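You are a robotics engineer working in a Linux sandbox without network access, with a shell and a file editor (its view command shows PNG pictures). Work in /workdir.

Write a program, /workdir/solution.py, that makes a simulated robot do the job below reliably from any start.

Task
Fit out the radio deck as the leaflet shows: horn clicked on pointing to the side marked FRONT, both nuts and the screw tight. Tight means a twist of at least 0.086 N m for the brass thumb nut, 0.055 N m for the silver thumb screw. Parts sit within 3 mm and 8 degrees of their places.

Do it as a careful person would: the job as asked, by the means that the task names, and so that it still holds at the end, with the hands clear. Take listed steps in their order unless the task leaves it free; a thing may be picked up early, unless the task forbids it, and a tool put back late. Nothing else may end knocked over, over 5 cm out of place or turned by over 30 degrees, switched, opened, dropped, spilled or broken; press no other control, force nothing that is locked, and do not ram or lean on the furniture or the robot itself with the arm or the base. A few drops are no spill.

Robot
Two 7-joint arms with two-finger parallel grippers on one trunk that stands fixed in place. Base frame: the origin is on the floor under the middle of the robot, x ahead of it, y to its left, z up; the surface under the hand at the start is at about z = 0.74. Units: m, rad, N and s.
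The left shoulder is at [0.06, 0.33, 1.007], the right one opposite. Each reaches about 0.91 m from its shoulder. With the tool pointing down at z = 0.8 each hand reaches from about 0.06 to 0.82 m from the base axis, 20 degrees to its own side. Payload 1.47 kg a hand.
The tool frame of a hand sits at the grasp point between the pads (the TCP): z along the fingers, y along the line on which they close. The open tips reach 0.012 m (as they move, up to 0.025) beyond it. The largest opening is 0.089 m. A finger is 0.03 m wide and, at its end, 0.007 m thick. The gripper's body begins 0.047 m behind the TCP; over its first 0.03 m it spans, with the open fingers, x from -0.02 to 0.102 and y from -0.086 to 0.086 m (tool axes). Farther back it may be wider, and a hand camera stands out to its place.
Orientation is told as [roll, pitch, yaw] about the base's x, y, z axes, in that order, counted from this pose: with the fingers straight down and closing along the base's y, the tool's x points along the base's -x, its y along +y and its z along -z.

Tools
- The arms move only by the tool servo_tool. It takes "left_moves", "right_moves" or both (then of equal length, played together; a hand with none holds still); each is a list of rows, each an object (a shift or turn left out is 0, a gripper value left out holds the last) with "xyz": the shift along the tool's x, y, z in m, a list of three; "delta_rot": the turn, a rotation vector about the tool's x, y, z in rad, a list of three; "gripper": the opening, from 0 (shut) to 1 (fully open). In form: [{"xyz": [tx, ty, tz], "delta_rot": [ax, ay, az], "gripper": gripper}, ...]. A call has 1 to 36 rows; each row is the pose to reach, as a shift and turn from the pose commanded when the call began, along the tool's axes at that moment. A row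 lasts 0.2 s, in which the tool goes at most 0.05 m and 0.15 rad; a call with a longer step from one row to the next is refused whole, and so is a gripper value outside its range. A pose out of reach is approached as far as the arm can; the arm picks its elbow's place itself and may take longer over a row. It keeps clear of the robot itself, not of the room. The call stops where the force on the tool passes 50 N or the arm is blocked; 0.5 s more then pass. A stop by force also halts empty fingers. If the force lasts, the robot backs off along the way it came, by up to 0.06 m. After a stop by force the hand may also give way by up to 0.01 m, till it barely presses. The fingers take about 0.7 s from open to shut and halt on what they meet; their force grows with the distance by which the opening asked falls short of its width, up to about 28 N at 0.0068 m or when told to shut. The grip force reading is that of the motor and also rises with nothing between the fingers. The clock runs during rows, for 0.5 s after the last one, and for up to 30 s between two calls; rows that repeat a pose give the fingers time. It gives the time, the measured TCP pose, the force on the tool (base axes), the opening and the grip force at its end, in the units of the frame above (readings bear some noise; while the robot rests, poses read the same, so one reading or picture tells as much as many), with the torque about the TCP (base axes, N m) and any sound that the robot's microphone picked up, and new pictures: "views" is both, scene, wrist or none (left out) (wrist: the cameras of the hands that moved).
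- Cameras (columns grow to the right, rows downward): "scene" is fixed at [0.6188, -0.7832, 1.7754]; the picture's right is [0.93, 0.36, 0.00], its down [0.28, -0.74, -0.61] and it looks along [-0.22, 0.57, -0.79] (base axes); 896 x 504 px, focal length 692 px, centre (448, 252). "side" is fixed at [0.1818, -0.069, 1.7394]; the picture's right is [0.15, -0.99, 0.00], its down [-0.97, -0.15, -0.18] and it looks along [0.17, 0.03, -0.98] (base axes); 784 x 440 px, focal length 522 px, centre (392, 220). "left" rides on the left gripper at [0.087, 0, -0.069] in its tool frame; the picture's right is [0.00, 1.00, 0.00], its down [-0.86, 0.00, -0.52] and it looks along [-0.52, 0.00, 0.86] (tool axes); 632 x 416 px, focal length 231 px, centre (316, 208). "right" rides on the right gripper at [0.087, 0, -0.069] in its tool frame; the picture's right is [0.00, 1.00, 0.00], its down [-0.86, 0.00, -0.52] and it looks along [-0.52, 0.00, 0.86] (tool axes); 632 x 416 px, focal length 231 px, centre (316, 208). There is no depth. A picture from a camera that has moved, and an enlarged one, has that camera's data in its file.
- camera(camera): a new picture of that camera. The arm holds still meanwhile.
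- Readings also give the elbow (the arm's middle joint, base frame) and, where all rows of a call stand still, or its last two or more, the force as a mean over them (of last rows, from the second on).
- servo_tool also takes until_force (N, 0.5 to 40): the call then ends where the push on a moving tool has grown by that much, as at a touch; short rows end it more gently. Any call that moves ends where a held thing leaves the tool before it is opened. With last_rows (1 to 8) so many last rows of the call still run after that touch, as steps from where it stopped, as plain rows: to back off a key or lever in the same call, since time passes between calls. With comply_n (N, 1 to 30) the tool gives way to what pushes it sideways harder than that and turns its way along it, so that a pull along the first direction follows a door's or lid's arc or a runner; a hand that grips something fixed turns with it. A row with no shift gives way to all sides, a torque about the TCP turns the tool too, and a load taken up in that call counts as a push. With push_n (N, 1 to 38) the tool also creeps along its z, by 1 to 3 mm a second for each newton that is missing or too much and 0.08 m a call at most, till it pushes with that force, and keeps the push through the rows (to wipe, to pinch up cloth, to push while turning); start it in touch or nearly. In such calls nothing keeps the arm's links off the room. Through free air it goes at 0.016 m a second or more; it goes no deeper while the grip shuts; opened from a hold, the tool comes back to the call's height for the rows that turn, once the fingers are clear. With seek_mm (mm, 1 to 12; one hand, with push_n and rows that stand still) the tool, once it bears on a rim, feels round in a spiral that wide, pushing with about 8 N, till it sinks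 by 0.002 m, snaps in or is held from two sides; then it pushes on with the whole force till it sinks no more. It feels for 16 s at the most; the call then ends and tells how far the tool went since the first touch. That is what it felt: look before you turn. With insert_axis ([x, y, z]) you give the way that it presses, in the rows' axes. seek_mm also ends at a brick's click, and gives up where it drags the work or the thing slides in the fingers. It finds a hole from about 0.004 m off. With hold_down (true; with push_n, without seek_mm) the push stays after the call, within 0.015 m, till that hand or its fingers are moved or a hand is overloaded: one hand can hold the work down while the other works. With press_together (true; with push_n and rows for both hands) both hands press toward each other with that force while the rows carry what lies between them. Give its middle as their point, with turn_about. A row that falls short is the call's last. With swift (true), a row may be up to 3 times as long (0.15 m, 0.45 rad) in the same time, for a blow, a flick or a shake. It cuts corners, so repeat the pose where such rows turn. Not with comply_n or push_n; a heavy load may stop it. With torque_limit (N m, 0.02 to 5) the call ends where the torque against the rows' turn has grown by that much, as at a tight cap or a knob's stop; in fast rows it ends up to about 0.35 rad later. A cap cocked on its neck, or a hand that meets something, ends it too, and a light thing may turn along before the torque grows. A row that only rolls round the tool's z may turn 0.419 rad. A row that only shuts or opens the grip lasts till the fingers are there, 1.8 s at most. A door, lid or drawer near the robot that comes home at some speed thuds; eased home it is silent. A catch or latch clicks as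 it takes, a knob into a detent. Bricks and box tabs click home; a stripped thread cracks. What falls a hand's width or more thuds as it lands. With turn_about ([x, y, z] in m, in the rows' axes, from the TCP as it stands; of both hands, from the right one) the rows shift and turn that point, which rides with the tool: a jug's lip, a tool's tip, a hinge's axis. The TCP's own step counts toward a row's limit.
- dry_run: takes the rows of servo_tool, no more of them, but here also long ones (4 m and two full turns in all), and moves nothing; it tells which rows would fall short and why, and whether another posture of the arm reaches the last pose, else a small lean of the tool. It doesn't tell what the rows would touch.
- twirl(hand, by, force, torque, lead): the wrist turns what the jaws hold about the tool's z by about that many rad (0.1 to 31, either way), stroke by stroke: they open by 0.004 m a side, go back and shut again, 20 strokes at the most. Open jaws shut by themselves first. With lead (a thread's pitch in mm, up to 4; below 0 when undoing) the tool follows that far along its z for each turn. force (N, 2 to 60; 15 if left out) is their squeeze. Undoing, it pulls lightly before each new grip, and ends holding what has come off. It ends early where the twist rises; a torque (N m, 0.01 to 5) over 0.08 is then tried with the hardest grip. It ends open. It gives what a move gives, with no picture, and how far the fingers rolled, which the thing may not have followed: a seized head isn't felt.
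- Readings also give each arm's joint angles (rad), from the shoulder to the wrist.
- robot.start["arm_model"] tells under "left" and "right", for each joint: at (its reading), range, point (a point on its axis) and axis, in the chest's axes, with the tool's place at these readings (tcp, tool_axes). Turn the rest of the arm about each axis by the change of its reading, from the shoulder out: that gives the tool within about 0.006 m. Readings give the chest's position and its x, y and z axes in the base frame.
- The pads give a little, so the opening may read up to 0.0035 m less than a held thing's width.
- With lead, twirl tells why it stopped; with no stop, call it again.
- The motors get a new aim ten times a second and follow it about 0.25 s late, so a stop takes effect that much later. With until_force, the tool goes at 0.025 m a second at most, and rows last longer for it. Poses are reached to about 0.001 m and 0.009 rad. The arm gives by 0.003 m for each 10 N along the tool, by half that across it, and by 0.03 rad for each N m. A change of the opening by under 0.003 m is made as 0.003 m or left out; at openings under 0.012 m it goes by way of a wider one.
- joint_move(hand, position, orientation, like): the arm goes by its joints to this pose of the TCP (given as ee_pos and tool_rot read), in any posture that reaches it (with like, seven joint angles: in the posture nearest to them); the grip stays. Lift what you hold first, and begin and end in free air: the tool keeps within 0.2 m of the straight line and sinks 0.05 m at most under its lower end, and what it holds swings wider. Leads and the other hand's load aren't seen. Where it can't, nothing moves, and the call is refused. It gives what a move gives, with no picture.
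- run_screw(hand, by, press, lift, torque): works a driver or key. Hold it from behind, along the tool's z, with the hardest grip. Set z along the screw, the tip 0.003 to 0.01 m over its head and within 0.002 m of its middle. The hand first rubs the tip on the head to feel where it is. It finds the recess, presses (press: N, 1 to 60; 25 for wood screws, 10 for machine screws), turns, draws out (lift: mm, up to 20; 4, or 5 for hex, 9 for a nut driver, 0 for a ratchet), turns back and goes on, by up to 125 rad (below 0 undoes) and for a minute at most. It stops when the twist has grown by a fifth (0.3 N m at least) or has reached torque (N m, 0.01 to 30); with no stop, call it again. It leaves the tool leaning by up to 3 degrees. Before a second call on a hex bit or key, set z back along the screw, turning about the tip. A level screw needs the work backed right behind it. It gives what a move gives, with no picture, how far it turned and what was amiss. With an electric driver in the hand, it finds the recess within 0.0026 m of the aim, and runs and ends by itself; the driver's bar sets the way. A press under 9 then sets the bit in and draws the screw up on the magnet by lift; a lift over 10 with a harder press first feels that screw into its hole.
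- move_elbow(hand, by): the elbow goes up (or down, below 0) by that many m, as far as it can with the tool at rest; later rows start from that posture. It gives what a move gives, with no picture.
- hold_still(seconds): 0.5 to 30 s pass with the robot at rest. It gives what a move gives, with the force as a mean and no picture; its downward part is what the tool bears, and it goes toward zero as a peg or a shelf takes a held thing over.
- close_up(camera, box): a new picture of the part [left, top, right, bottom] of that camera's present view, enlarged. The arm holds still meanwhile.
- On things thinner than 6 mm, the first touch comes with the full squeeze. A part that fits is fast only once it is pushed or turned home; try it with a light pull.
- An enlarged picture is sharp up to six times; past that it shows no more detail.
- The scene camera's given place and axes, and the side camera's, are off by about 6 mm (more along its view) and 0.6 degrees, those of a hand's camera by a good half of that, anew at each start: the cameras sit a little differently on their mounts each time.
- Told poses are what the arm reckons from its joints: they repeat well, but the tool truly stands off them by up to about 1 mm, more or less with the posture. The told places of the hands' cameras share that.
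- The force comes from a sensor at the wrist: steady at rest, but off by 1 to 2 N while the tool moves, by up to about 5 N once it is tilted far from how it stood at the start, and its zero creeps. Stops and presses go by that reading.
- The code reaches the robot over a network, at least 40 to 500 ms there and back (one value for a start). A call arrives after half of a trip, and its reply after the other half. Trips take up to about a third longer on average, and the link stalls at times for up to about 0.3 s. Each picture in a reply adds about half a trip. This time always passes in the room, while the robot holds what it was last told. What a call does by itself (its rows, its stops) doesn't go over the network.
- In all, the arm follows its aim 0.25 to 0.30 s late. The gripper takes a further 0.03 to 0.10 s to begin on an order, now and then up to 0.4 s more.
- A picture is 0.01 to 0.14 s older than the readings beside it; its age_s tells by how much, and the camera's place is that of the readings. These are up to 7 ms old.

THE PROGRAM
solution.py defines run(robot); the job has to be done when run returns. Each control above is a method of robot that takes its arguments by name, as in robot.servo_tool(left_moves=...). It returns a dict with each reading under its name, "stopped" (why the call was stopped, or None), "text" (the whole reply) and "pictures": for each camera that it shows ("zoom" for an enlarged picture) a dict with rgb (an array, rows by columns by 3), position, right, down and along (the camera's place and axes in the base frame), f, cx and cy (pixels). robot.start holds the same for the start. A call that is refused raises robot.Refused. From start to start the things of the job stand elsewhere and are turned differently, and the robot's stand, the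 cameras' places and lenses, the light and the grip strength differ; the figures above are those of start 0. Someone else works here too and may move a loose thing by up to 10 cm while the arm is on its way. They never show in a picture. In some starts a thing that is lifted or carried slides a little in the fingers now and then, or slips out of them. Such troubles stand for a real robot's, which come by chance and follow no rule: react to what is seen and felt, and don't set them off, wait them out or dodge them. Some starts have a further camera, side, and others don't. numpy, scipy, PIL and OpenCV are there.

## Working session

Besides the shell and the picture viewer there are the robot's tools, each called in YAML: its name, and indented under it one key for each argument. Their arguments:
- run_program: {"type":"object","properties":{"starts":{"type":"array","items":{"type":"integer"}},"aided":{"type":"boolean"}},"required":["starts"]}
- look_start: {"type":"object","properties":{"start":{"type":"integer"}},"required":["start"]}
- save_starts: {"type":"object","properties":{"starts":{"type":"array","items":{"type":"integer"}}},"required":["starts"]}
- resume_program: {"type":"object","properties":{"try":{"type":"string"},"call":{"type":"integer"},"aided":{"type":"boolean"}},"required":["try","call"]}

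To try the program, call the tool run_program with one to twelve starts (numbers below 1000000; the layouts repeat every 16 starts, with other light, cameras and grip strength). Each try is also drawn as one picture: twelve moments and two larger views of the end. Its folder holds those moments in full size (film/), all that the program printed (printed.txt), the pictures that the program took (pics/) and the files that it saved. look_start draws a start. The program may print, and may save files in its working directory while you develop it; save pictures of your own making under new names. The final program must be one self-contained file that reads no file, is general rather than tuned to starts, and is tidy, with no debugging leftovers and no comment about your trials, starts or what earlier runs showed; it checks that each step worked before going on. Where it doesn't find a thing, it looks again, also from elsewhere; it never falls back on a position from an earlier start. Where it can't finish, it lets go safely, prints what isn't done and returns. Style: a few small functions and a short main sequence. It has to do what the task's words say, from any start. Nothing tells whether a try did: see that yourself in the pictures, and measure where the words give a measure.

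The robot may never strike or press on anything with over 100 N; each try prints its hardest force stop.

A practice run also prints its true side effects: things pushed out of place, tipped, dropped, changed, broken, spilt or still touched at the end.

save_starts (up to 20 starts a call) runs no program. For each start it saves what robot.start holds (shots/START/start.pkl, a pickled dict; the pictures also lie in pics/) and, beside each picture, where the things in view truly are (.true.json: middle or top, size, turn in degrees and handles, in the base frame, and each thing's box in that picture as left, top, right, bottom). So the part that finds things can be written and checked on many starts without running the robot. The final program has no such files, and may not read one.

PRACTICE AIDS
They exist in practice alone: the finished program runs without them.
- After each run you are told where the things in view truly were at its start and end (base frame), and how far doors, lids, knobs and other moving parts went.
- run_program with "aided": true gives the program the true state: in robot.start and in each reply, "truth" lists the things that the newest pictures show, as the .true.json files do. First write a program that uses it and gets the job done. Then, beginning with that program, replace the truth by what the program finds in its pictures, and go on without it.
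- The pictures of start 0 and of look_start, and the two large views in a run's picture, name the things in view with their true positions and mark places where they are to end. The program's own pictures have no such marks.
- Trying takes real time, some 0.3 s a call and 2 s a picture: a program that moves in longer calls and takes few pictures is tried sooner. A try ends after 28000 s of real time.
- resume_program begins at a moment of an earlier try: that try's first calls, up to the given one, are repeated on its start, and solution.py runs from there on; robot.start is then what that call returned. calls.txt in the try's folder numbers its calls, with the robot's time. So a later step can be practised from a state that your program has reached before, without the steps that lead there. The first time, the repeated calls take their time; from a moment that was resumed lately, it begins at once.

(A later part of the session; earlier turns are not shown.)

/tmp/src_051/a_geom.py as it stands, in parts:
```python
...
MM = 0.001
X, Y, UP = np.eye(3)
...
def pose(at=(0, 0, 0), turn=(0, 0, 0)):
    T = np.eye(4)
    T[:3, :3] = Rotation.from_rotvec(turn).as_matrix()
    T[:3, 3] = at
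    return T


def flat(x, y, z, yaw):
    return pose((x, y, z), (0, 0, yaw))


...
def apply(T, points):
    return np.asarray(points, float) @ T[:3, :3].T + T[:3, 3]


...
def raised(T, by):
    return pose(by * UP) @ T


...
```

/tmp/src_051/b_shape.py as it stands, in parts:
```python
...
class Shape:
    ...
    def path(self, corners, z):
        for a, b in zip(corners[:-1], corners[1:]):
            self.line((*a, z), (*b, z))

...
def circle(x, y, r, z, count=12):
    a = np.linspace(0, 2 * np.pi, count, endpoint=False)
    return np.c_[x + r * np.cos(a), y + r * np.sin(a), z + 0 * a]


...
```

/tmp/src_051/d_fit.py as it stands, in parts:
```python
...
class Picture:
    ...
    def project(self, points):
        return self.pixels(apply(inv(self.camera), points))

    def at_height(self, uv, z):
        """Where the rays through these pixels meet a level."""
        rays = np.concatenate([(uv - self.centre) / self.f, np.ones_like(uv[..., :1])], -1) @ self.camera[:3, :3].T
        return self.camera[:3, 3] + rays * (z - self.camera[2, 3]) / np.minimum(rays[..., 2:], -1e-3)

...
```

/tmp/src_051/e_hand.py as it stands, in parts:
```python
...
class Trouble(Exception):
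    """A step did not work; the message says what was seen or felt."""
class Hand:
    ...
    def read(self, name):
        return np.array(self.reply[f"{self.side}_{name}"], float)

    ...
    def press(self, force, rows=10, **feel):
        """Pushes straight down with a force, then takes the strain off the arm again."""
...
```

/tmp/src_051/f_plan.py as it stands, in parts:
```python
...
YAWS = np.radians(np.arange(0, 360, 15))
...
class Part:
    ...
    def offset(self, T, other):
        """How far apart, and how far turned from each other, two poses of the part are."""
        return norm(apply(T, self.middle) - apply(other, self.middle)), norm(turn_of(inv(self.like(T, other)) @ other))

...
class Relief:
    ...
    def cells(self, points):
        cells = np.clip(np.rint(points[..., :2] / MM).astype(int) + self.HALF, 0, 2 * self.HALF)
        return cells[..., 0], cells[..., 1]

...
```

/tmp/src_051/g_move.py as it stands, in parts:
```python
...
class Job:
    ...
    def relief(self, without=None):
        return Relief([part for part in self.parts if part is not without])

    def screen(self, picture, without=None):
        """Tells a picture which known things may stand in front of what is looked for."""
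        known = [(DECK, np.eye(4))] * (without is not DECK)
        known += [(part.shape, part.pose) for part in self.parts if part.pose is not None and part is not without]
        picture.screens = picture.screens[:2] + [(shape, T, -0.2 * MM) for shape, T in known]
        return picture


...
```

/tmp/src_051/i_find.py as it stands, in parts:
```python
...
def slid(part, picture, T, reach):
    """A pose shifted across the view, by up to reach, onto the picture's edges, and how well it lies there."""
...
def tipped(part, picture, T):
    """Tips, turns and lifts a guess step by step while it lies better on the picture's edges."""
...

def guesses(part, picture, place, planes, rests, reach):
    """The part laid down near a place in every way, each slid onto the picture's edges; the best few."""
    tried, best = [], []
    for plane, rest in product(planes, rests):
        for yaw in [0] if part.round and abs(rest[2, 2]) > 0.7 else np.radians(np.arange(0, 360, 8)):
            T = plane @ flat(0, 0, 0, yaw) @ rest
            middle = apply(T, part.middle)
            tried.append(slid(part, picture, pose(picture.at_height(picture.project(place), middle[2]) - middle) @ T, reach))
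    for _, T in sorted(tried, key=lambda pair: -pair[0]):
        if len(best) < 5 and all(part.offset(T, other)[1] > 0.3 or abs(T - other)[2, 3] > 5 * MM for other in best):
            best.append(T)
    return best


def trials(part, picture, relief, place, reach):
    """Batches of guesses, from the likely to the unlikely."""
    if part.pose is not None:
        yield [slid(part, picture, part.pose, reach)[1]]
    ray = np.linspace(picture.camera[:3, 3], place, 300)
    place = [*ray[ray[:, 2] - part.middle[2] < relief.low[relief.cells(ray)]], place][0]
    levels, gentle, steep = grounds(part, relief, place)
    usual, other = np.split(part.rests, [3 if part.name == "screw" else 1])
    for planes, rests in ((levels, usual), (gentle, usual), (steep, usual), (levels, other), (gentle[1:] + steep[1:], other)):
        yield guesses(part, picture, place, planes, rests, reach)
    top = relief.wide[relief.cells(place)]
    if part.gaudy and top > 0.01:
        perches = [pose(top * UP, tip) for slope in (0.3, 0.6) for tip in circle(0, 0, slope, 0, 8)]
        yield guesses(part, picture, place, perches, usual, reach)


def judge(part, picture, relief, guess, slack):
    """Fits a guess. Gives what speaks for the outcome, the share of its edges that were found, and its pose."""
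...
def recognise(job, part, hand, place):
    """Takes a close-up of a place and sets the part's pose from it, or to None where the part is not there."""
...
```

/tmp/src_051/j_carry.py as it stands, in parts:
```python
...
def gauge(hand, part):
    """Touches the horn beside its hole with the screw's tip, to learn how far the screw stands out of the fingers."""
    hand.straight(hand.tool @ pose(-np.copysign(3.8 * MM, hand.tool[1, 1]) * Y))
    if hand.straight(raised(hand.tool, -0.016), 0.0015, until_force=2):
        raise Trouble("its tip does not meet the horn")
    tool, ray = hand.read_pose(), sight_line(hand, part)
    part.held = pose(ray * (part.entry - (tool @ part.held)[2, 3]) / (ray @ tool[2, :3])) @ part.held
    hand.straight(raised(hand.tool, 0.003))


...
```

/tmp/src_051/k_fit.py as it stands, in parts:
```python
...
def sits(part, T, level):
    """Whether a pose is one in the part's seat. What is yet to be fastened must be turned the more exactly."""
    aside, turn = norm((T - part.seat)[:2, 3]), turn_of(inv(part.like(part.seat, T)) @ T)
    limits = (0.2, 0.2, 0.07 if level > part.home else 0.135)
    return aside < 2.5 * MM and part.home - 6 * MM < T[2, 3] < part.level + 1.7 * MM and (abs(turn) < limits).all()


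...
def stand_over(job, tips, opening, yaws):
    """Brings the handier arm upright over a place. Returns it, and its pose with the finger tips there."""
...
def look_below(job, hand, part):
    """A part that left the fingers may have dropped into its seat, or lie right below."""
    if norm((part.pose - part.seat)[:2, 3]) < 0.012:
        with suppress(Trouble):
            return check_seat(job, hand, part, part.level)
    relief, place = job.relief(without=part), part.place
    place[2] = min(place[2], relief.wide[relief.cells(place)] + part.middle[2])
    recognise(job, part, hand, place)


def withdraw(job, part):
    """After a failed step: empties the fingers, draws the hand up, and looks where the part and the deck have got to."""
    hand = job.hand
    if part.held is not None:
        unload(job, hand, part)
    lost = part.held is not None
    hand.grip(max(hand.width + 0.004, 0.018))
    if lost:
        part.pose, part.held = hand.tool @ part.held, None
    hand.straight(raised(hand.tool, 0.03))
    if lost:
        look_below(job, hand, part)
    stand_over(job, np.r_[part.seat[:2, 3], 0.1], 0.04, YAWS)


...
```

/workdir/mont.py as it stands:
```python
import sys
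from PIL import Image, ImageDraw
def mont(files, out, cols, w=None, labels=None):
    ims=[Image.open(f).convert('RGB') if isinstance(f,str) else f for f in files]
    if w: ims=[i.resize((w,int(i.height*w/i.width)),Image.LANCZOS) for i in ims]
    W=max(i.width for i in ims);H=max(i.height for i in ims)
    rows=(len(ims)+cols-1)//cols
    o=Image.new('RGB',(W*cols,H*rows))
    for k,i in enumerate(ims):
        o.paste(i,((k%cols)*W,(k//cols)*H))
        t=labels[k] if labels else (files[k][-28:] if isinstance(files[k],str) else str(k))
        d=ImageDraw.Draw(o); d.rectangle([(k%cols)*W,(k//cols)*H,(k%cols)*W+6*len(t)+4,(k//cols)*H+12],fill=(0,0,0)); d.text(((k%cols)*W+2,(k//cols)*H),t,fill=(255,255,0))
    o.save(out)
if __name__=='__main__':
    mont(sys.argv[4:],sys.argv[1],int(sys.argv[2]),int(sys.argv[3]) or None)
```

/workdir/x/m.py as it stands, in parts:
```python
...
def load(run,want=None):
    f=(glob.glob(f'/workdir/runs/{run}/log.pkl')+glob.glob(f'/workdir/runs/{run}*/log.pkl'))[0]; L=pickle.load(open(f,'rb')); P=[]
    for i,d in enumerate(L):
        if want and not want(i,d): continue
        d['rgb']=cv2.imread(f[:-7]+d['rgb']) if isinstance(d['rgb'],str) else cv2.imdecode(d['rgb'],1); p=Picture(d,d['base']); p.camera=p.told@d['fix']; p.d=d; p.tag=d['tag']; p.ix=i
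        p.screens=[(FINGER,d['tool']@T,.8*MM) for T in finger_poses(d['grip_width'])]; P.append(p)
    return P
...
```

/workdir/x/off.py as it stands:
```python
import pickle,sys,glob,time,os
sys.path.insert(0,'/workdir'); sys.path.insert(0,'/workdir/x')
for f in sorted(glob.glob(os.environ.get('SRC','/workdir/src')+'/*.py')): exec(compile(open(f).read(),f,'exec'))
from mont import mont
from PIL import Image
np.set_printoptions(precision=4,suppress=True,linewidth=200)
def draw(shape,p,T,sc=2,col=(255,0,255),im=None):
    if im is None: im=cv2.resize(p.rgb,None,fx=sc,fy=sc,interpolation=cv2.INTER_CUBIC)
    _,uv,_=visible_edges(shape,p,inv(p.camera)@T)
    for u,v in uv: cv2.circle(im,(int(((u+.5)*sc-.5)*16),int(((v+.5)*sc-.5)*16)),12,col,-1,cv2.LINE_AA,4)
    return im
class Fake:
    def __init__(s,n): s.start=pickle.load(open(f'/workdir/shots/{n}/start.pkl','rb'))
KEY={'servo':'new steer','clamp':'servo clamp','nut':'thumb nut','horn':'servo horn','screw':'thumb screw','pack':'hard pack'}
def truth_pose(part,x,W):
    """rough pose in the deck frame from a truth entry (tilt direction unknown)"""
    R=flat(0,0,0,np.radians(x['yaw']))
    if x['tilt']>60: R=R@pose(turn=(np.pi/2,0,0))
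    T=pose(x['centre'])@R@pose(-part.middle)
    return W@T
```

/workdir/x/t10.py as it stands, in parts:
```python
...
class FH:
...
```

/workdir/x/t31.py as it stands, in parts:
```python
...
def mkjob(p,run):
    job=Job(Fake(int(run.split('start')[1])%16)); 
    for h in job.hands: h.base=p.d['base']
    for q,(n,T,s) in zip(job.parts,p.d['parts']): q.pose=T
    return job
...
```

```bash
cd /workdir && head -60 runs/051_start14/full.txt | cut -c1-190; python x/m.py 051_start14 list,0,200
```

```text
found [97] servo est [-232.05 -160.76  -10.3 ] r[ -0.   -0.  -83.2] | true-est [-0.8  0.9  0.1] yaw -83 tilt 0 #32
found [97] clamp est [-216.47   45.45    7.79] r[ 0.   0.  -0.1] | true-est [ 0.1  0.7 -0.7] yaw -0 tilt 0 #32
found [97] first nut est [-277.66  -32.66   -0.06] r[ 0.   0.  -5.7] | true-est [ 0.1  0.9 -0.6] yaw 27 tilt 0 #32
found [97] second nut est [-150.22  -33.67   -0.06] r[ 0. -0. -0.] | true-est [-0.3  0.6 -0.8] yaw -106 tilt 0 #32
found [97] horn est [-124.1    30.42    0.04] r[  -0.    -0.  -116.3] | true-est [-0.5  0.7 -0.4] yaw -116 tilt 0 #32
found [97] screw est [166.84 -58.28   6.24] r[  31.7 -108.9 -108.9] | true-est [-1.2  0.4 -1. ] yaw -149 tilt 90 #32
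found [97] pack est [  55.   -108.96    1.89] r[  3.4 -34.6 168.6] | true-est [ 0.2  0.3 -1.7] yaw 173 tilt 20 #32
SNAP to_servo call 97
SNAP to_servo call 97
take right lean0 spot[0. 7.] [102] servo est [-231.95 -160.76  -10.3 ] r[ -0.   -0.  -83.3] | true-est [-0.9  0.9  0.1] yaw -83 tilt 0 #33
    until_force [104] t 272.6 tool [-231.6 -161.1   37.9] F [ 0.7 -0.2 -0.8] T [0.04 0.11 0.01] w 0.0297 
    until_force [106] t 276.5 part [-231.1 -160.6   14.4] F [ 0.5 -0.3 -1.4] T [0.06 0.09 0.01] w 0.02 
ARMED 21 23
DROP at [-56.  -7. 117.] call 110
servo: it slipped in the fingers
measure [117] servo est None #36
measure [122] servo est None #38
measure [127] servo est None #40
found [171] servo est None #50
servo: it is nowhere to be seen
found [228] servo est None #59
servo: it is nowhere to be seen
found [288] servo est None #68
servo: it is nowhere to be seen
Stopped the servo could not be fitted
SNAP to_clamp call 294
SNAP to_clamp call 294
take right lean0 spot[0. 7.] [298] clamp est [-215.53   45.54    7.79] r[ -0.    0.  179.8] | true-est [-0.9  0.8 -0.7] yaw -0 tilt 0 #70
    until_force [300] t 744.7 tool [-214.7   45.6   28.3] F [ 0.9 -0.9 -0.8] T [0.13 0.14 0.01] w 0.0396 
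    until_force [302] t 748.4 part [-215.8   45.8   33.3] F [ 0.7 -1.  -1.1] T [0.15 0.11 0.01] w 0.0299 
ARMED 5 10
DROP at [-122.   20.   88.] call 306
clamp: it slipped in the fingers
take right lean9 spot[9.  3.2] [320] clamp est [-113.46   29.83   10.64] r[  11.5   -3.  -152.9] | true-est [-2.5  0.1  0.5] yaw 27 tilt 9 #74
    until_force [322] t 797.9 tool [-125.1   26.4   34.4] F [ 0.9 -0.9 -0.3] T [ 0.14  0.12 -0.01] w 0.04 
    until_force [324] t 801.5 part [-113.9   30.2   35.3] F [ 0.4 -0.7 -0.8] T [0.11 0.07 0.  ] w 0.0299 
    until_force [336] t 816.5 part [-48.6   0.5  44. ] F [ 1.2 -0.7 -0.2] T [0.1  0.19 0.02] w 0.0299 stopped in row 8 (right hand): touch
    push_n,comply_n [337] t 819.4 part [-48.7   0.7  43.8] F [ 0.5 -2.   4.4] T [0.22 0.14 0.02] w 0.0299 
measure [343] clamp est [-49.59  -0.14  44.47] r[  0.4   0.4 179.9] | true-est [-0.8  1.  -0.7] yaw -0 tilt 0 #84
SNAP to_first call 343
SNAP to_first call 343
take right lean0 spot[0. 5.] [347] first nut est [-278.12  -32.34   -0.06] r[ 0.   0.  54.3] | true-est [-0.4  0.9 -1. ] yaw 27 tilt 0 #85
    until_force [349] t 837.6 tool [-278.7  -32.2   25.5] F [ 0.8 -1.  -0.8] T [0.16 0.13 0.02] w 0.024 
    until_force [351] t 841.2 part [-277.5  -32.    24.7] F [ 1.1 -0.8 -0.8] T [0.12 0.17 0.  ] w 0.0147 
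ARMED 15 15
DROP at [-14.   1.  90.] call 356
first nut: it slipped in the fingers
measure [363] first nut est None #88
measure [368] first nut est None #90
measure [373] first nut est None #92
found [383] first nut est [ 2.31 -5.63 17.74] r[-0.  0.  0.] | true-est [-0.5  0.3 -0.6] yaw 140 tilt 180 #96
first nut: no hand has a clear way to take it
found [413] first nut est [ 2.38 -5.7  17.74] r[-0.   0.  -2.9] | true-est [-0.5  0.3 -0.4] yaw 140 tilt 180 #104
first nut: no hand has a clear way to take it
found [431] first nut est [ 1.39 -5.21 18.8 ] r[6.5 5.8 3.1] | true-est [ 0.2 -1.3 -1.9] yaw 140 tilt 180 #107
first nut: no hand has a clear way to take it
Stopped the first nut could not be fitted
SNAP to_second call 437
SNAP to_second call 437
take right lean0 spot[0. 5.] [446] second nut est [-149.61  -34.14   -0.06] r[-0.  0. 60.] | true-est [-0.8  1.2 -0.5] yaw -106 tilt 0 #109
0:fit_fingers@11 1:find_deck@12 2:find_deck@13 3:calibrate@18 4:fit_fingers@22 5:calibrate@23 6:fit_fingers@27 7:calibrate@28 8:calibrate@32 9:calibrate@43 10:fit_fingers@47 11:calibrate@48 12:fit_fingers@52 13:calibrate@53 14:calibrate@57 15:search@68 16:recognise@69 17:recognise@70 18:recognise@71 19:recognise@72 20:recognise@73 21:recognise@74 22:recognise@75 23:recognise@76 24:recognise@77 25:recognise@78 26:search@82 27:recognise@83 28:recognise@84 29:recognise@85 30:recognise@86 31:search@96 32:recognise@97 33:recognise@102 34:see_held@107 35:see_deck@116 36:measure@117 37:see_deck@121 38:measure@122 39:see_deck@126 40:measure@127 41:recognise@128 42:see_deck@132 43:search@137 44:recognise@138 45:search@146 46:search@150 47:search@155 48:search@165 49:recognise@166 50:search@171 51:see_deck@177 52:search@181 53:recognise@182 54:search@191 55:search@195 
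```

```bash
cd /workdir && python x/m.py 051_start14:43:44:45:46:47:48:49:50 x 3 640 && cp v/a.png v/b.png && python x/m.py 051_start4:151:152:153:177 x 2 640
```

```text
(no output)
```

View /workdir/v/b.png

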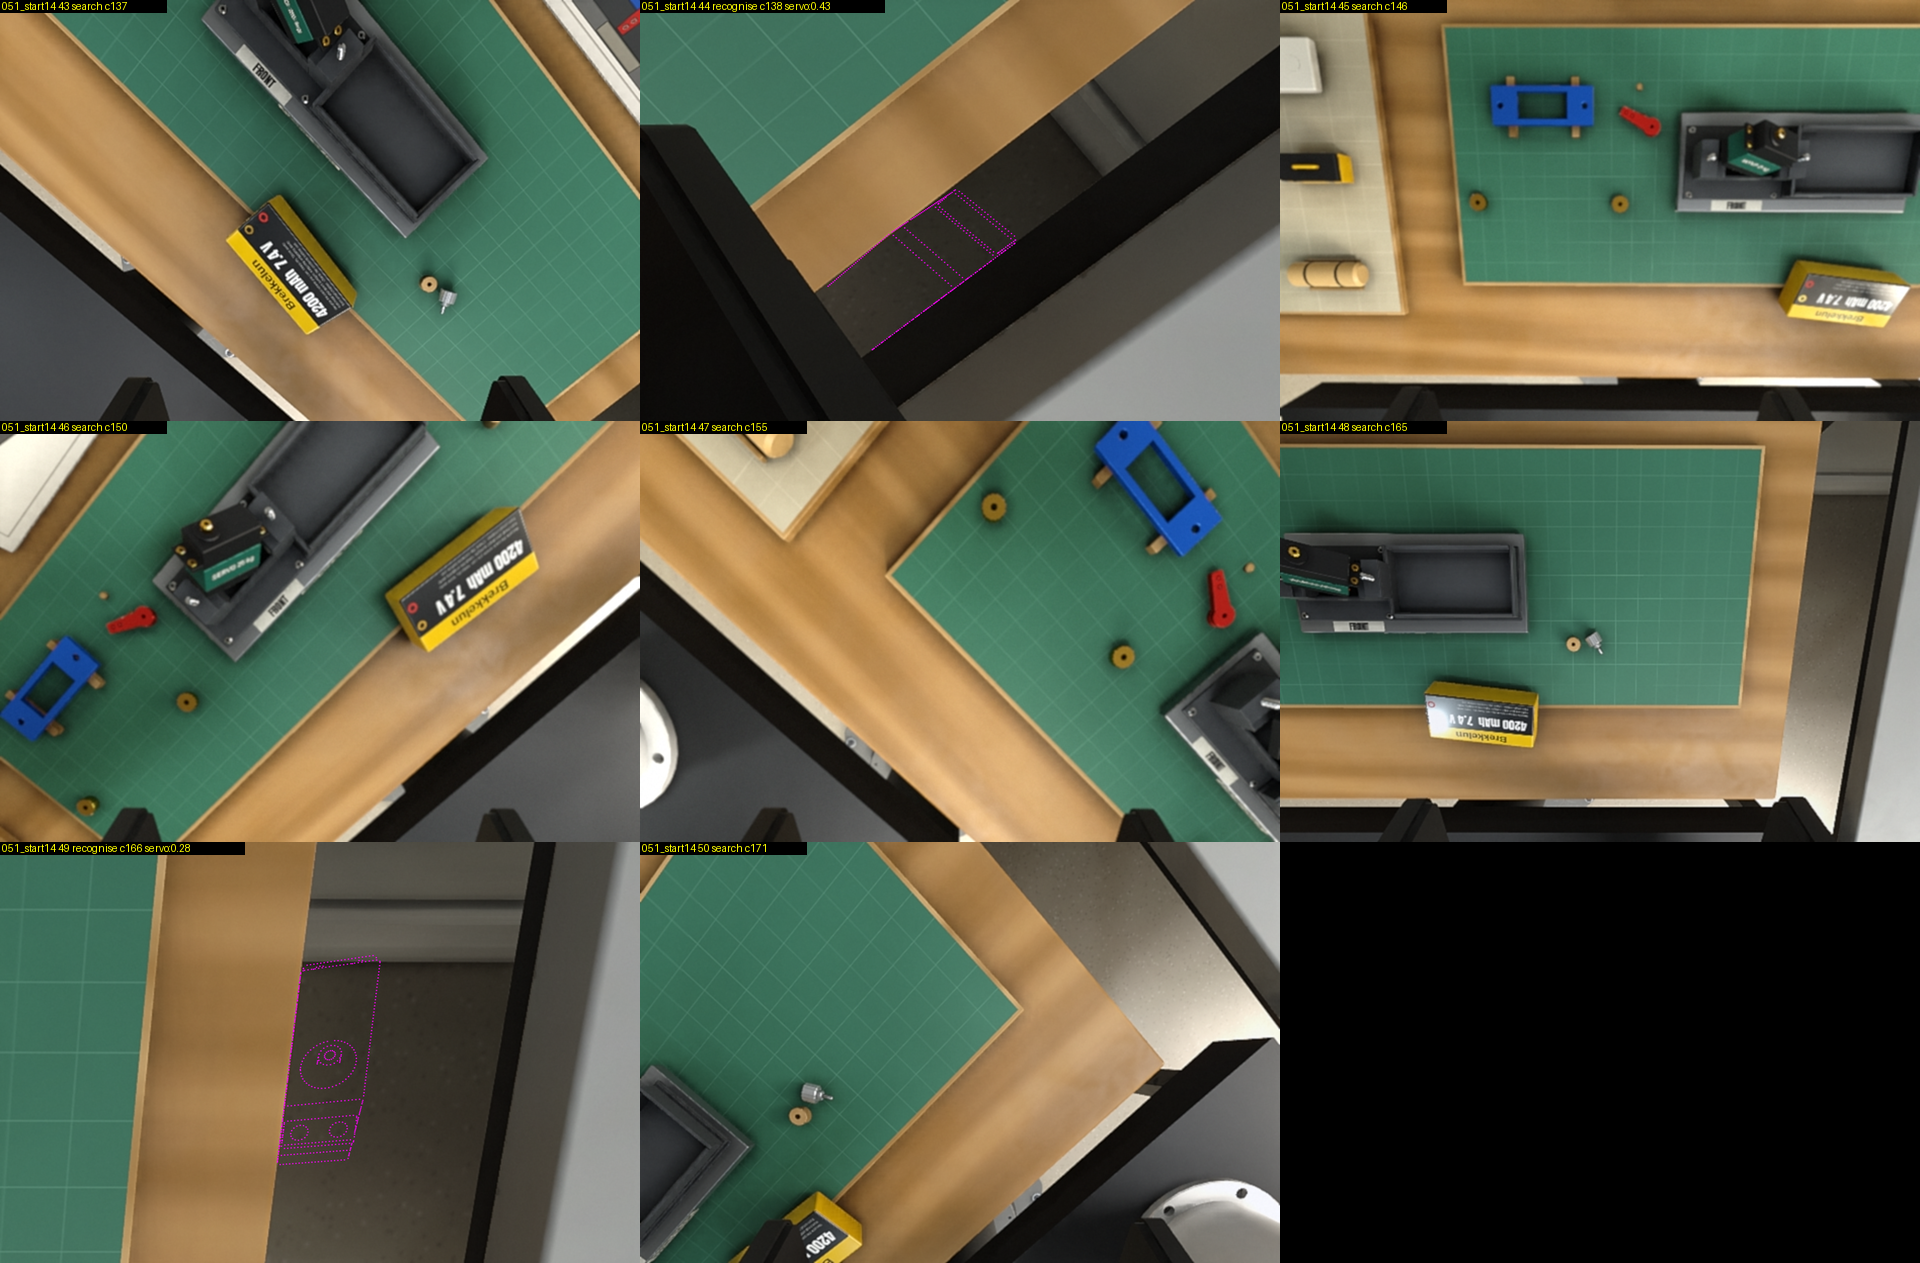

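View /workdir/v/a.png

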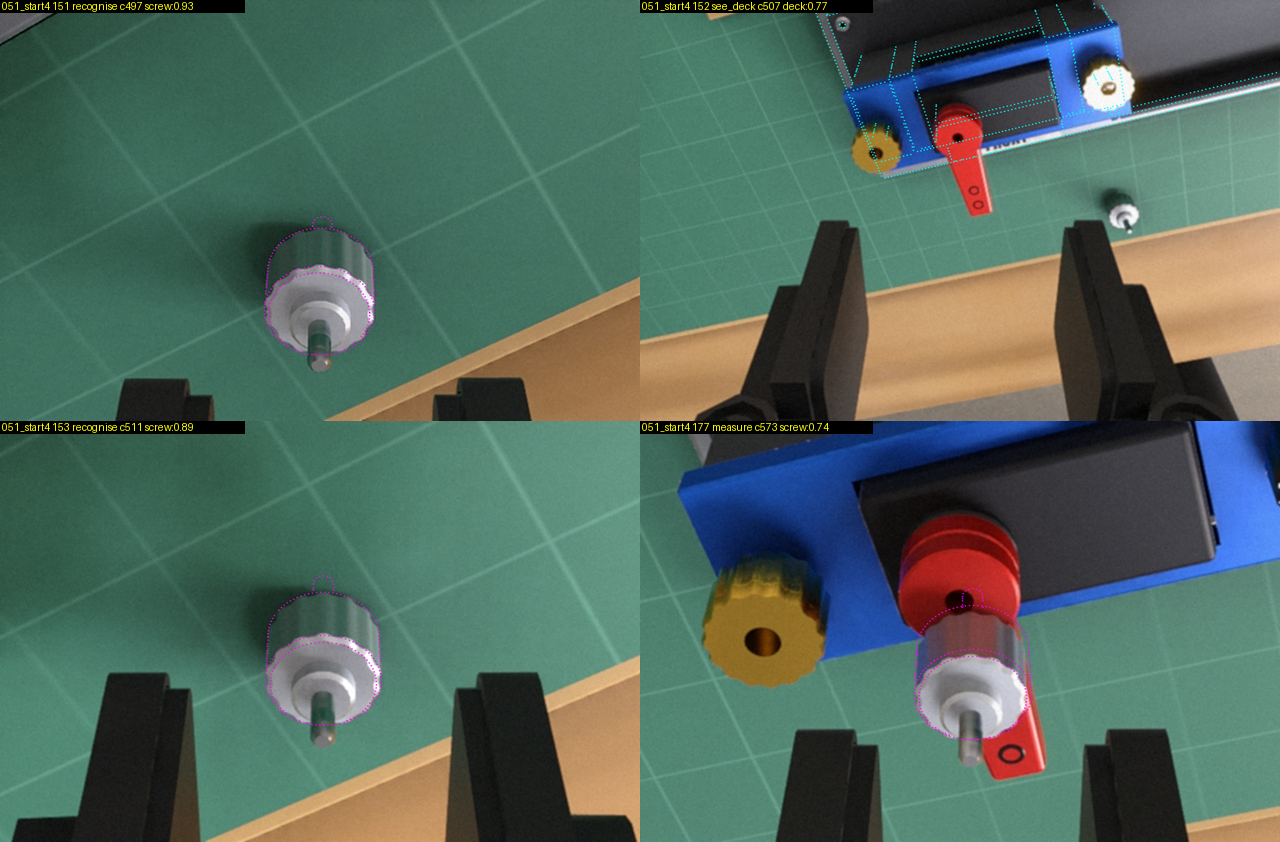

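```bash
cd /workdir && cat x/t31.py; cat x/off.py; python - <<'E'
import pickle
L=pickle.load(open('/workdir/runs/051_start14/log.pkl','rb'))
th=L[41]['truth']; th=th if isinstance(th,list) else th['things']
print([t for t in th if 'new steer' in t['name']])
E
python x/m.py 051_start14:36:38:40:41 x 2 640
```

```text
"""t31.py run:idx,.. : recognise (from scratch) + plan, with the place put on the relief"""
exec(open('/workdir/x/t10.py').read().split("def one")[0])
def mkjob(p,run):
    job=Job(Fake(int(run.split('start')[1])%16)); 
    for h in job.hands: h.base=p.d['base']
    for q,(n,T,s) in zip(job.parts,p.d['parts']): q.pose=T
    return job
def one(a):
    run,i=a; p=load(run,lambda k,d:k==i)[0]
    name=p.d['fits'][0][0]; job=mkjob(p,run)
    part=[q for q in job.parts if q.name==name][0]; part.pose=None
    ts=tr(p,KEY[name.split()[-1]]); t=min(ts,key=lambda t:norm(p.project(apply(p.d['base'],t['centre']))-p.size/2)) if ts else None
    c=apply(p.d['base'],t['centre']) if t else None
    place=p.at_height(p.project(c) if t and os.environ.get('AIM') else p.size/2,part.middle[2])
    t0=time.time(); recognise(job,part,FH(p),place); dt=time.time()-t0
    if part.pose is None: o='NONE'; im=cv2.resize(p.rgb,None,fx=2,fy=2)
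    else:
        T=inv(p.d['base'])@part.pose; im=draw(part.shape,p,part.pose)
        o=f"e{((part.place-c)*1e3).round(0)} yaw{np.degrees(wrap(yaw_of(T)-np.radians(t['yaw']))):.0f} tilt{np.degrees(angle(T[:3,2],UP)):.0f}/{t['tilt']}" if t else 'FALSE'
        if os.environ.get('PLAN'):
            r=plan(job.hands,job.relief(without=part),part)
            o+=' plan:'+('None' if r is None else f"{r[0].side} w{part.widths[r[1]]*1e3:.0f} lean{np.degrees(angle((part.pose@part.grasps[r[1]])[:3,2],-UP)):.0f} seat{r[3]} goal tilt{np.degrees(angle(r[2][:3,2],UP)):.0f}")
    print(run,i,name,o,(c*1e3).round(0) if t else '',t['tilt'] if t else '',f'{dt:.1f}s',flush=True); return Image.fromarray(im).resize((948,624)),f'{run} {i} {o}'
if __name__=='__main__':
    import multiprocessing as mp
    cv2.setNumThreads(1)
    A=[(a.split(':')[0],int(i)) for a in sys.argv[1:] for i in a.split(':')[1].split(',')]
    R=mp.Pool(2).map(one,A,1); mont([r[0] for r in R[:24]],'/workdir/v/a.png',3,int(os.environ.get('W',400)),labels=[r[1] for r in R[:24]])
import pickle,sys,glob,time,os
sys.path.insert(0,'/workdir'); sys.path.insert(0,'/workdir/x')
for f in sorted(glob.glob(os.environ.get('SRC','/workdir/src')+'/*.py')): exec(compile(open(f).read(),f,'exec'))
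from mont import mont
from PIL import Image
np.set_printoptions(precision=4,suppress=True,linewidth=200)
def draw(shape,p,T,sc=2,col=(255,0,255),im=None):
    if im is None: im=cv2.resize(p.rgb,None,fx=sc,fy=sc,interpolation=cv2.INTER_CUBIC)
    _,uv,_=visible_edges(shape,p,inv(p.camera)@T)
    for u,v in uv: cv2.circle(im,(int(((u+.5)*sc-.5)*16),int(((v+.5)*sc-.5)*16)),12,col,-1,cv2.LINE_AA,4)
    return im
class Fake:
    def __init__(s,n): s.start=pickle.load(open(f'/workdir/shots/{n}/start.pkl','rb'))
KEY={'servo':'new steer','clamp':'servo clamp','nut':'thumb nut','horn':'servo horn','screw':'thumb screw','pack':'hard pack'}
def truth_pose(part,x,W):
    """rough pose in the deck frame from a truth entry (tilt direction unknown)"""
    R=flat(0,0,0,np.radians(x['yaw']))
    if x['tilt']>60: R=R@pose(turn=(np.pi/2,0,0))
    T=pose(x['centre'])@R@pose(-part.middle)
    return W@T
[{'name': 'new steering servo', 'centre': [0.415, -0.003, 0.806], 'size': [0.055, 0.02, 0.044], 'yaw': -102.0, 'tilt': 36, 'foot_top_z': [0.771, 0.84]}]
```

View /workdir/v/a.png

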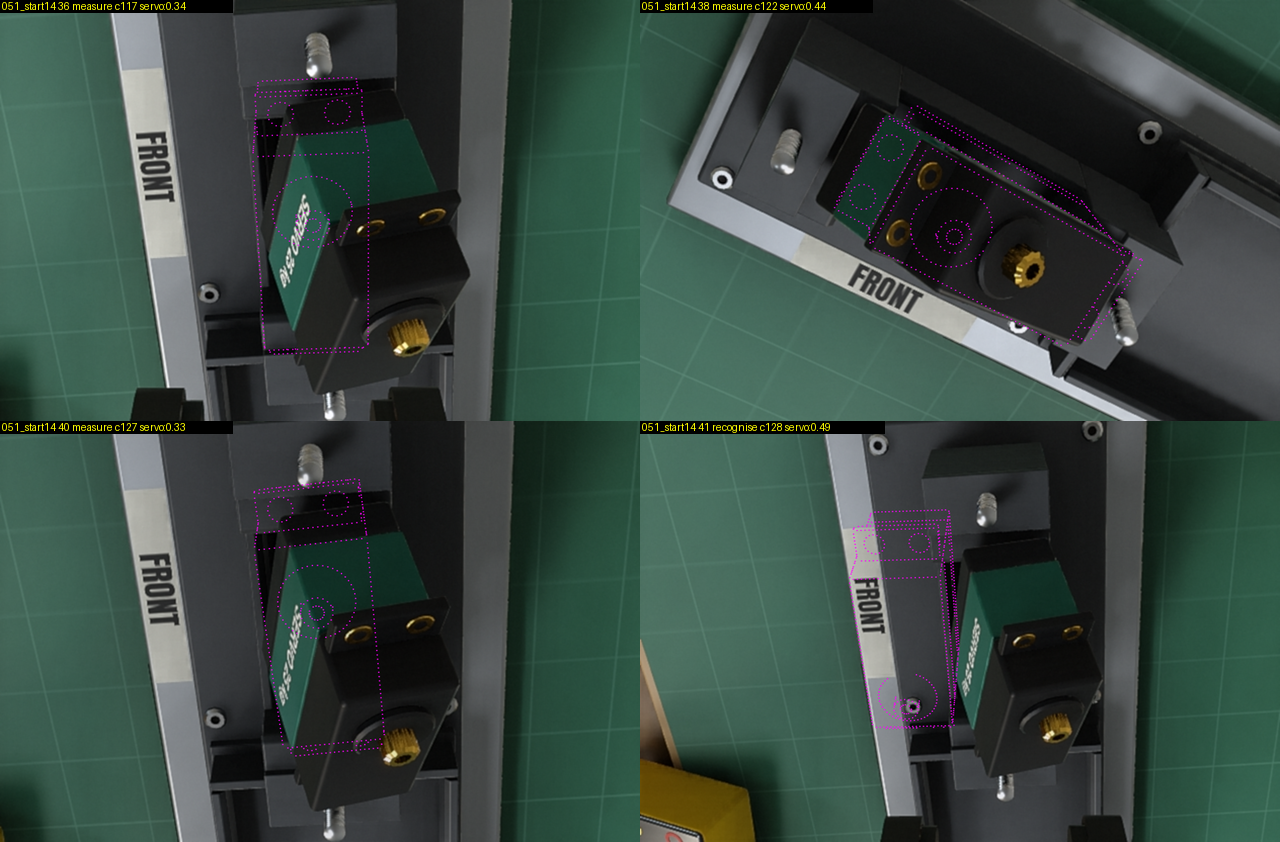

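```bash
cd /workdir && sed -i 's/    if part.gaudy and top > 0.01:/    if not part.round and top > 0.01:/' src/i_find.py && AIM=1 PLAN=1 W=480 python x/t31.py 051_start14:36,38,40,41 051_start4:151,153; cp v/a.png v/b.png;  PLAN=1 W=480 python x/t31.py 051_start14:36,38,40,41
```

```text
051_start14 38 servo NONE [-47.   6.  55.] 36 37.6s
051_start14 36 servo NONE [-47.   6.  56.] 36 39.3s
051_start14 40 servo NONE [-47.   6.  55.] 36 35.9s
051_start14 41 servo NONE [-47.   6.  55.] 36 38.7s
051_start4 151 screw e[ 0. -0.  0.] yaw20 tilt180/180 plan:left w13 lean55 seatFalse goal tilt90 [ -8. -87.   9.] 180 1.8s
051_start4 153 screw e[-1.  1. -1.] yaw-8 tilt180/180 plan:left w13 lean55 seatFalse goal tilt90 [ -8. -88.  10.] 180 1.9s
051_start14 38 servo NONE [-47.   6.  55.] 36 34.6s
051_start14 36 servo NONE [-47.   6.  56.] 36 35.6s
051_start14 40 servo NONE [-47.   6.  55.] 36 35.9s
051_start14 41 servo e[ 1. -1. -0.] yaw6 tilt36/36 plan:right w20 lean36 seatTrue goal tilt0 [-47.   6.  55.] 36 40.2s
```

```bash
cd /workdir && cat > x/t33.py <<'E'
exec(open('/workdir/x/t31.py').read().split("if __name__")[0])
run='051_start14'
p=load(run,lambda k,d:k==41)[0]; job=mkjob(p,run); part=job.parts[0]; part.pose=None
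if not os.path.exists('/tmp/s14.npy'):
    recognise(job,part,FH(p),p.at_height(p.size/2,part.middle[2])); np.save('/tmp/s14.npy',part.pose)
T0=np.load('/tmp/s14.npy'); print(T0)
for i in (36,38,40,41,43,45,46):
    p=load(run,lambda k,d:k==i)[0]; part.pose=None; job.screen(p,part); relief=job.relief(without=part); reach=0.004+0.4*part.radius
    place=p.at_height(p.project(apply(T0,part.middle)),part.middle[2])
    ray = np.linspace(p.camera[:3, 3], place, 300)
    place = [*ray[ray[:, 2] - part.middle[2] < relief.low[relief.cells(ray)]], place][0]
    top=relief.wide[relief.cells(place)]
    print(i,'true score',slid(part,p,T0,0.002)[0],'judge',judge(part,p,relief,T0,1)[:2],'top',top,'place',place)
    if i>41: continue
    R=[]
    for slope in (0.3,0.6):
      for tip in circle(0,0,slope,0,8):
        for yaw in np.radians(np.arange(0,360,8)):
            T=pose(top*UP,tip)@flat(0,0,0,yaw)@part.rests[0]; m=apply(T,part.middle)
            s,T=slid(part,p,pose(p.at_height(p.project(place),m[2])-m)@T,reach); R.append((s,T))
    R.sort(key=lambda r:-r[0])
    print('  best',[(round(s,2),np.round(part.offset(T,T0),3)) for s,T in R[:3]])
    print('  near',[(k,round(s,2),np.round(part.offset(T,T0),3)) for k,(s,T) in enumerate(R) if part.offset(T,T0)[1]<0.3][:5])
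E
python x/t33.py; sed -n '/^def best_slide/,/^def fit_edges/p' src/d_fit.py
```

```text
[[ 0.846   0.0244  0.5326 -0.0577]
 [-0.1786  0.9542  0.24   -0.0001]
 [-0.5024 -0.2982  0.8116  0.0368]
 [ 0.      0.      0.      1.    ]]
36 true score 462.2253352892802 judge (np.float64(522.9834237355182), np.float64(0.8642201834862385)) top 0.029939999999999994 place [-0.0351  0.0063  0.0362]
  best [(np.float64(150.32), array([0.028, 0.613])), (np.float64(123.55), array([0.028, 0.671])), (np.float64(120.46), array([0.012, 3.132]))]
  near [(17, np.float64(96.21), array([0.01 , 0.214])), (28, np.float64(79.68), array([0.011, 0.228])), (32, np.float64(76.2), array([0.011, 0.28 ])), (61, np.float64(58.81), array([0.009, 0.248])), (98, np.float64(45.7), array([0.007, 0.26 ]))]
38 true score 473.6668236392626 judge (np.float64(611.9117570355379), np.float64(0.9168399168399168)) top 0.014140000000000002 place [-0.0409 -0.0021  0.0361]
  best [(np.float64(159.79), array([0.029, 0.228])), (np.float64(105.25), array([0.026, 0.362])), (np.float64(95.67), array([0.029, 0.585]))]
  near [(0, np.float64(159.79), array([0.029, 0.228])), (7, np.float64(85.94), array([0.028, 0.214])), (19, np.float64(70.91), array([0.027, 0.28 ])), (26, np.float64(66.41), array([0.024, 0.248])), (65, np.float64(44.65), array([0.025, 0.26 ]))]
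40 true score 523.2647684794996 judge (np.float64(596.8806516425014), np.float64(0.8622540250447227)) top 0.029939999999999994 place [-0.0363  0.0054  0.036 ]
  best [(np.float64(133.24), array([0.019, 3.015])), (np.float64(119.88), array([0.026, 2.932])), (np.float64(118.22), array([0.025, 3.019]))]
  near [(10, np.float64(96.88), array([0.01 , 0.214])), (26, np.float64(79.82), array([0.011, 0.228])), (79, np.float64(52.65), array([0.021, 0.248])), (96, np.float64(48.76), array([0.008, 0.28 ])), (106, np.float64(45.63), array([0.008, 0.26 ]))]
41 true score 478.387525931169 judge (np.float64(506.29567631824403), np.float64(0.8204225352112676)) top 0.029939999999999994 place [-0.0363  0.0054  0.036 ]
  best [(np.float64(126.02), array([0.012, 0.366])), (np.float64(121.42), array([0.012, 0.362])), (np.float64(107.35), array([0.011, 0.228]))]
  near [(2, np.float64(107.35), array([0.011, 0.228])), (10, np.float64(84.07), array([0.011, 0.214])), (59, np.float64(58.16), array([0.008, 0.28 ])), (64, np.float64(56.91), array([0.021, 0.248])), (85, np.float64(53.19), array([0.008, 0.26 ]))]
43 true score 246.77936282506724 judge (0, 0) top 0.029939999999999994 place [-0.0528  0.0116  0.0358]
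45 true score 371.2677801731633 judge (np.float64(329.47496014190347), np.float64(0.7156549520766773)) top 0.029939999999999994 place [-0.0384  0.0081  0.0357]
46 true score 488.1874668465881 judge (0, 0) top 0.029939999999999994 place [-0.0464  0.0111  0.036 ]
def best_slide(picture, uv, normals, reach):
    """The shift, up to reach pixels, that lays most of the points on edges of their direction, and its score."""
    step = 2 ** max(0, int(np.log2(reach / 8)))
    if step not in picture.fields:
        picture.fields[step] = edge_field(picture.smooth, 0.7 * step)
    ticks = np.arange(-int(reach / step), int(reach / step) + 1) * step
    shifts = np.stack(np.meshgrid(ticks, ticks), -1).reshape(-1, 2)
    some = slice(None, None, 1 + len(uv) // 400)
    score = (sample(picture.fields[step], uv[some] + shifts[:, None]) * doubled(normals[some])).sum(2).mean(1)
    return shifts[score.argmax()], score.max() * len(uv)


def fit_edges(views, seen_at, spread, slides, reaches=(1.5, 1.5, 1.0, 1.0, 0.7, 0.5, 0.4)):
```

```bash
cd /workdir && python - <<'E'
import re
s=open('src/i_find.py').read()
s=s.replace('''def guesses(part, picture, place, planes, rests, reach):''','''def guesses(part, picture, place, planes, rests, reach, count=5):''')
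s=s.replace('''        if len(best) < 5 and all(part.offset(T, other)[1] > 0.3 or abs(T - other)[2, 3] > 5 * MM for other in best):''','''        if len(best) < count and all(part.offset(T, other)[1] > 0.3 or abs(T - other)[2, 3] > 5 * MM for other in best):''')
s=s.replace('''        perches = [pose(top * UP, tip) for slope in (0.3, 0.6) for tip in circle(0, 0, slope, 0, 8)]
        yield guesses(part, picture, place, perches, usual, reach)
''','''        perches = [pose(top * UP, tip) for slope in (0.3, 0.6) for tip in circle(0, 0, slope, 0, 8)]
        tried = [tipped(part, picture, T) for T in guesses(part, picture, place, perches, usual, reach, 20)]
        yield sorted(tried, key=lambda T: -slid(part, picture, T, 2 * MM)[0])[:5]
''')
open('src/i_find.py','w').write(s)
s=open('src/k_fit.py').read()
s=s.replace('''    place[2] = min(place[2], relief.wide[relief.cells(place)] + part.middle[2])
    recognise''','''    place[2] = min(place[2], relief.wide[relief.cells(place)] + part.middle[2])
    if part.round:  # it tumbles as it falls
        part.pose = None
    recognise''')
s=s.replace('''    stand_over(job, np.r_[part.seat[:2, 3], 0.1], 0.04, YAWS)
''','''    hand, _ = stand_over(job, np.r_[part.seat[:2, 3], 0.1], 0.04, YAWS)
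    if part.pose is None:
        recognise(job, part, hand, apply(raised(part.seat, 0.01), part.middle))
''')
s=s.replace('''    limits = (0.2, 0.2, 0.07 if level > part.home else 0.135)
''','''    limits = (0.2, 0.2, 0.07) if level > part.home else (0.06, 0.06, 0.135)
''')
open('src/k_fit.py','w').write(s)
s=open('src/j_carry.py').read()
s=s.replace('''        raise Trouble("its tip does not meet the horn")
''','''        raise Trouble("its tip does not meet the horn")
    hand.press(4)  # so light a stop may be the sensor's own unrest
''')
open('src/j_carry.py','w').write(s)
E
AIM=1 PLAN=1 W=480 python x/t31.py 051_start14:36,38,40,41;  PLAN=1 W=480 python x/t31.py 051_start14:36,38,40,41
```

```text
051_start14 38 servo NONE [-47.   6.  55.] 36 47.0s
051_start14 36 servo NONE [-47.   6.  56.] 36 47.5s
051_start14 40 servo e[ 1. -1. -0.] yaw6 tilt36/36 plan:right w20 lean36 seatTrue goal tilt0 [-47.   6.  55.] 36 47.5s
051_start14 41 servo e[ 1. -1. -0.] yaw6 tilt36/36 plan:right w20 lean36 seatTrue goal tilt0 [-47.   6.  55.] 36 49.5s
051_start14 38 servo e[ 1.  1. -1.] yaw8 tilt35/36 plan:right w20 lean35 seatTrue goal tilt0 [-47.   6.  55.] 36 44.3s
051_start14 36 servo NONE [-47.   6.  56.] 36 46.4s
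051_start14 40 servo e[ 1. -1. -0.] yaw6 tilt36/36 plan:right w20 lean36 seatTrue goal tilt0 [-47.   6.  55.] 36 46.7s
051_start14 41 servo e[ 1. -1. -0.] yaw6 tilt36/36 plan:right w20 lean36 seatTrue goal tilt0 [-47.   6.  55.] 36 47.7s
```

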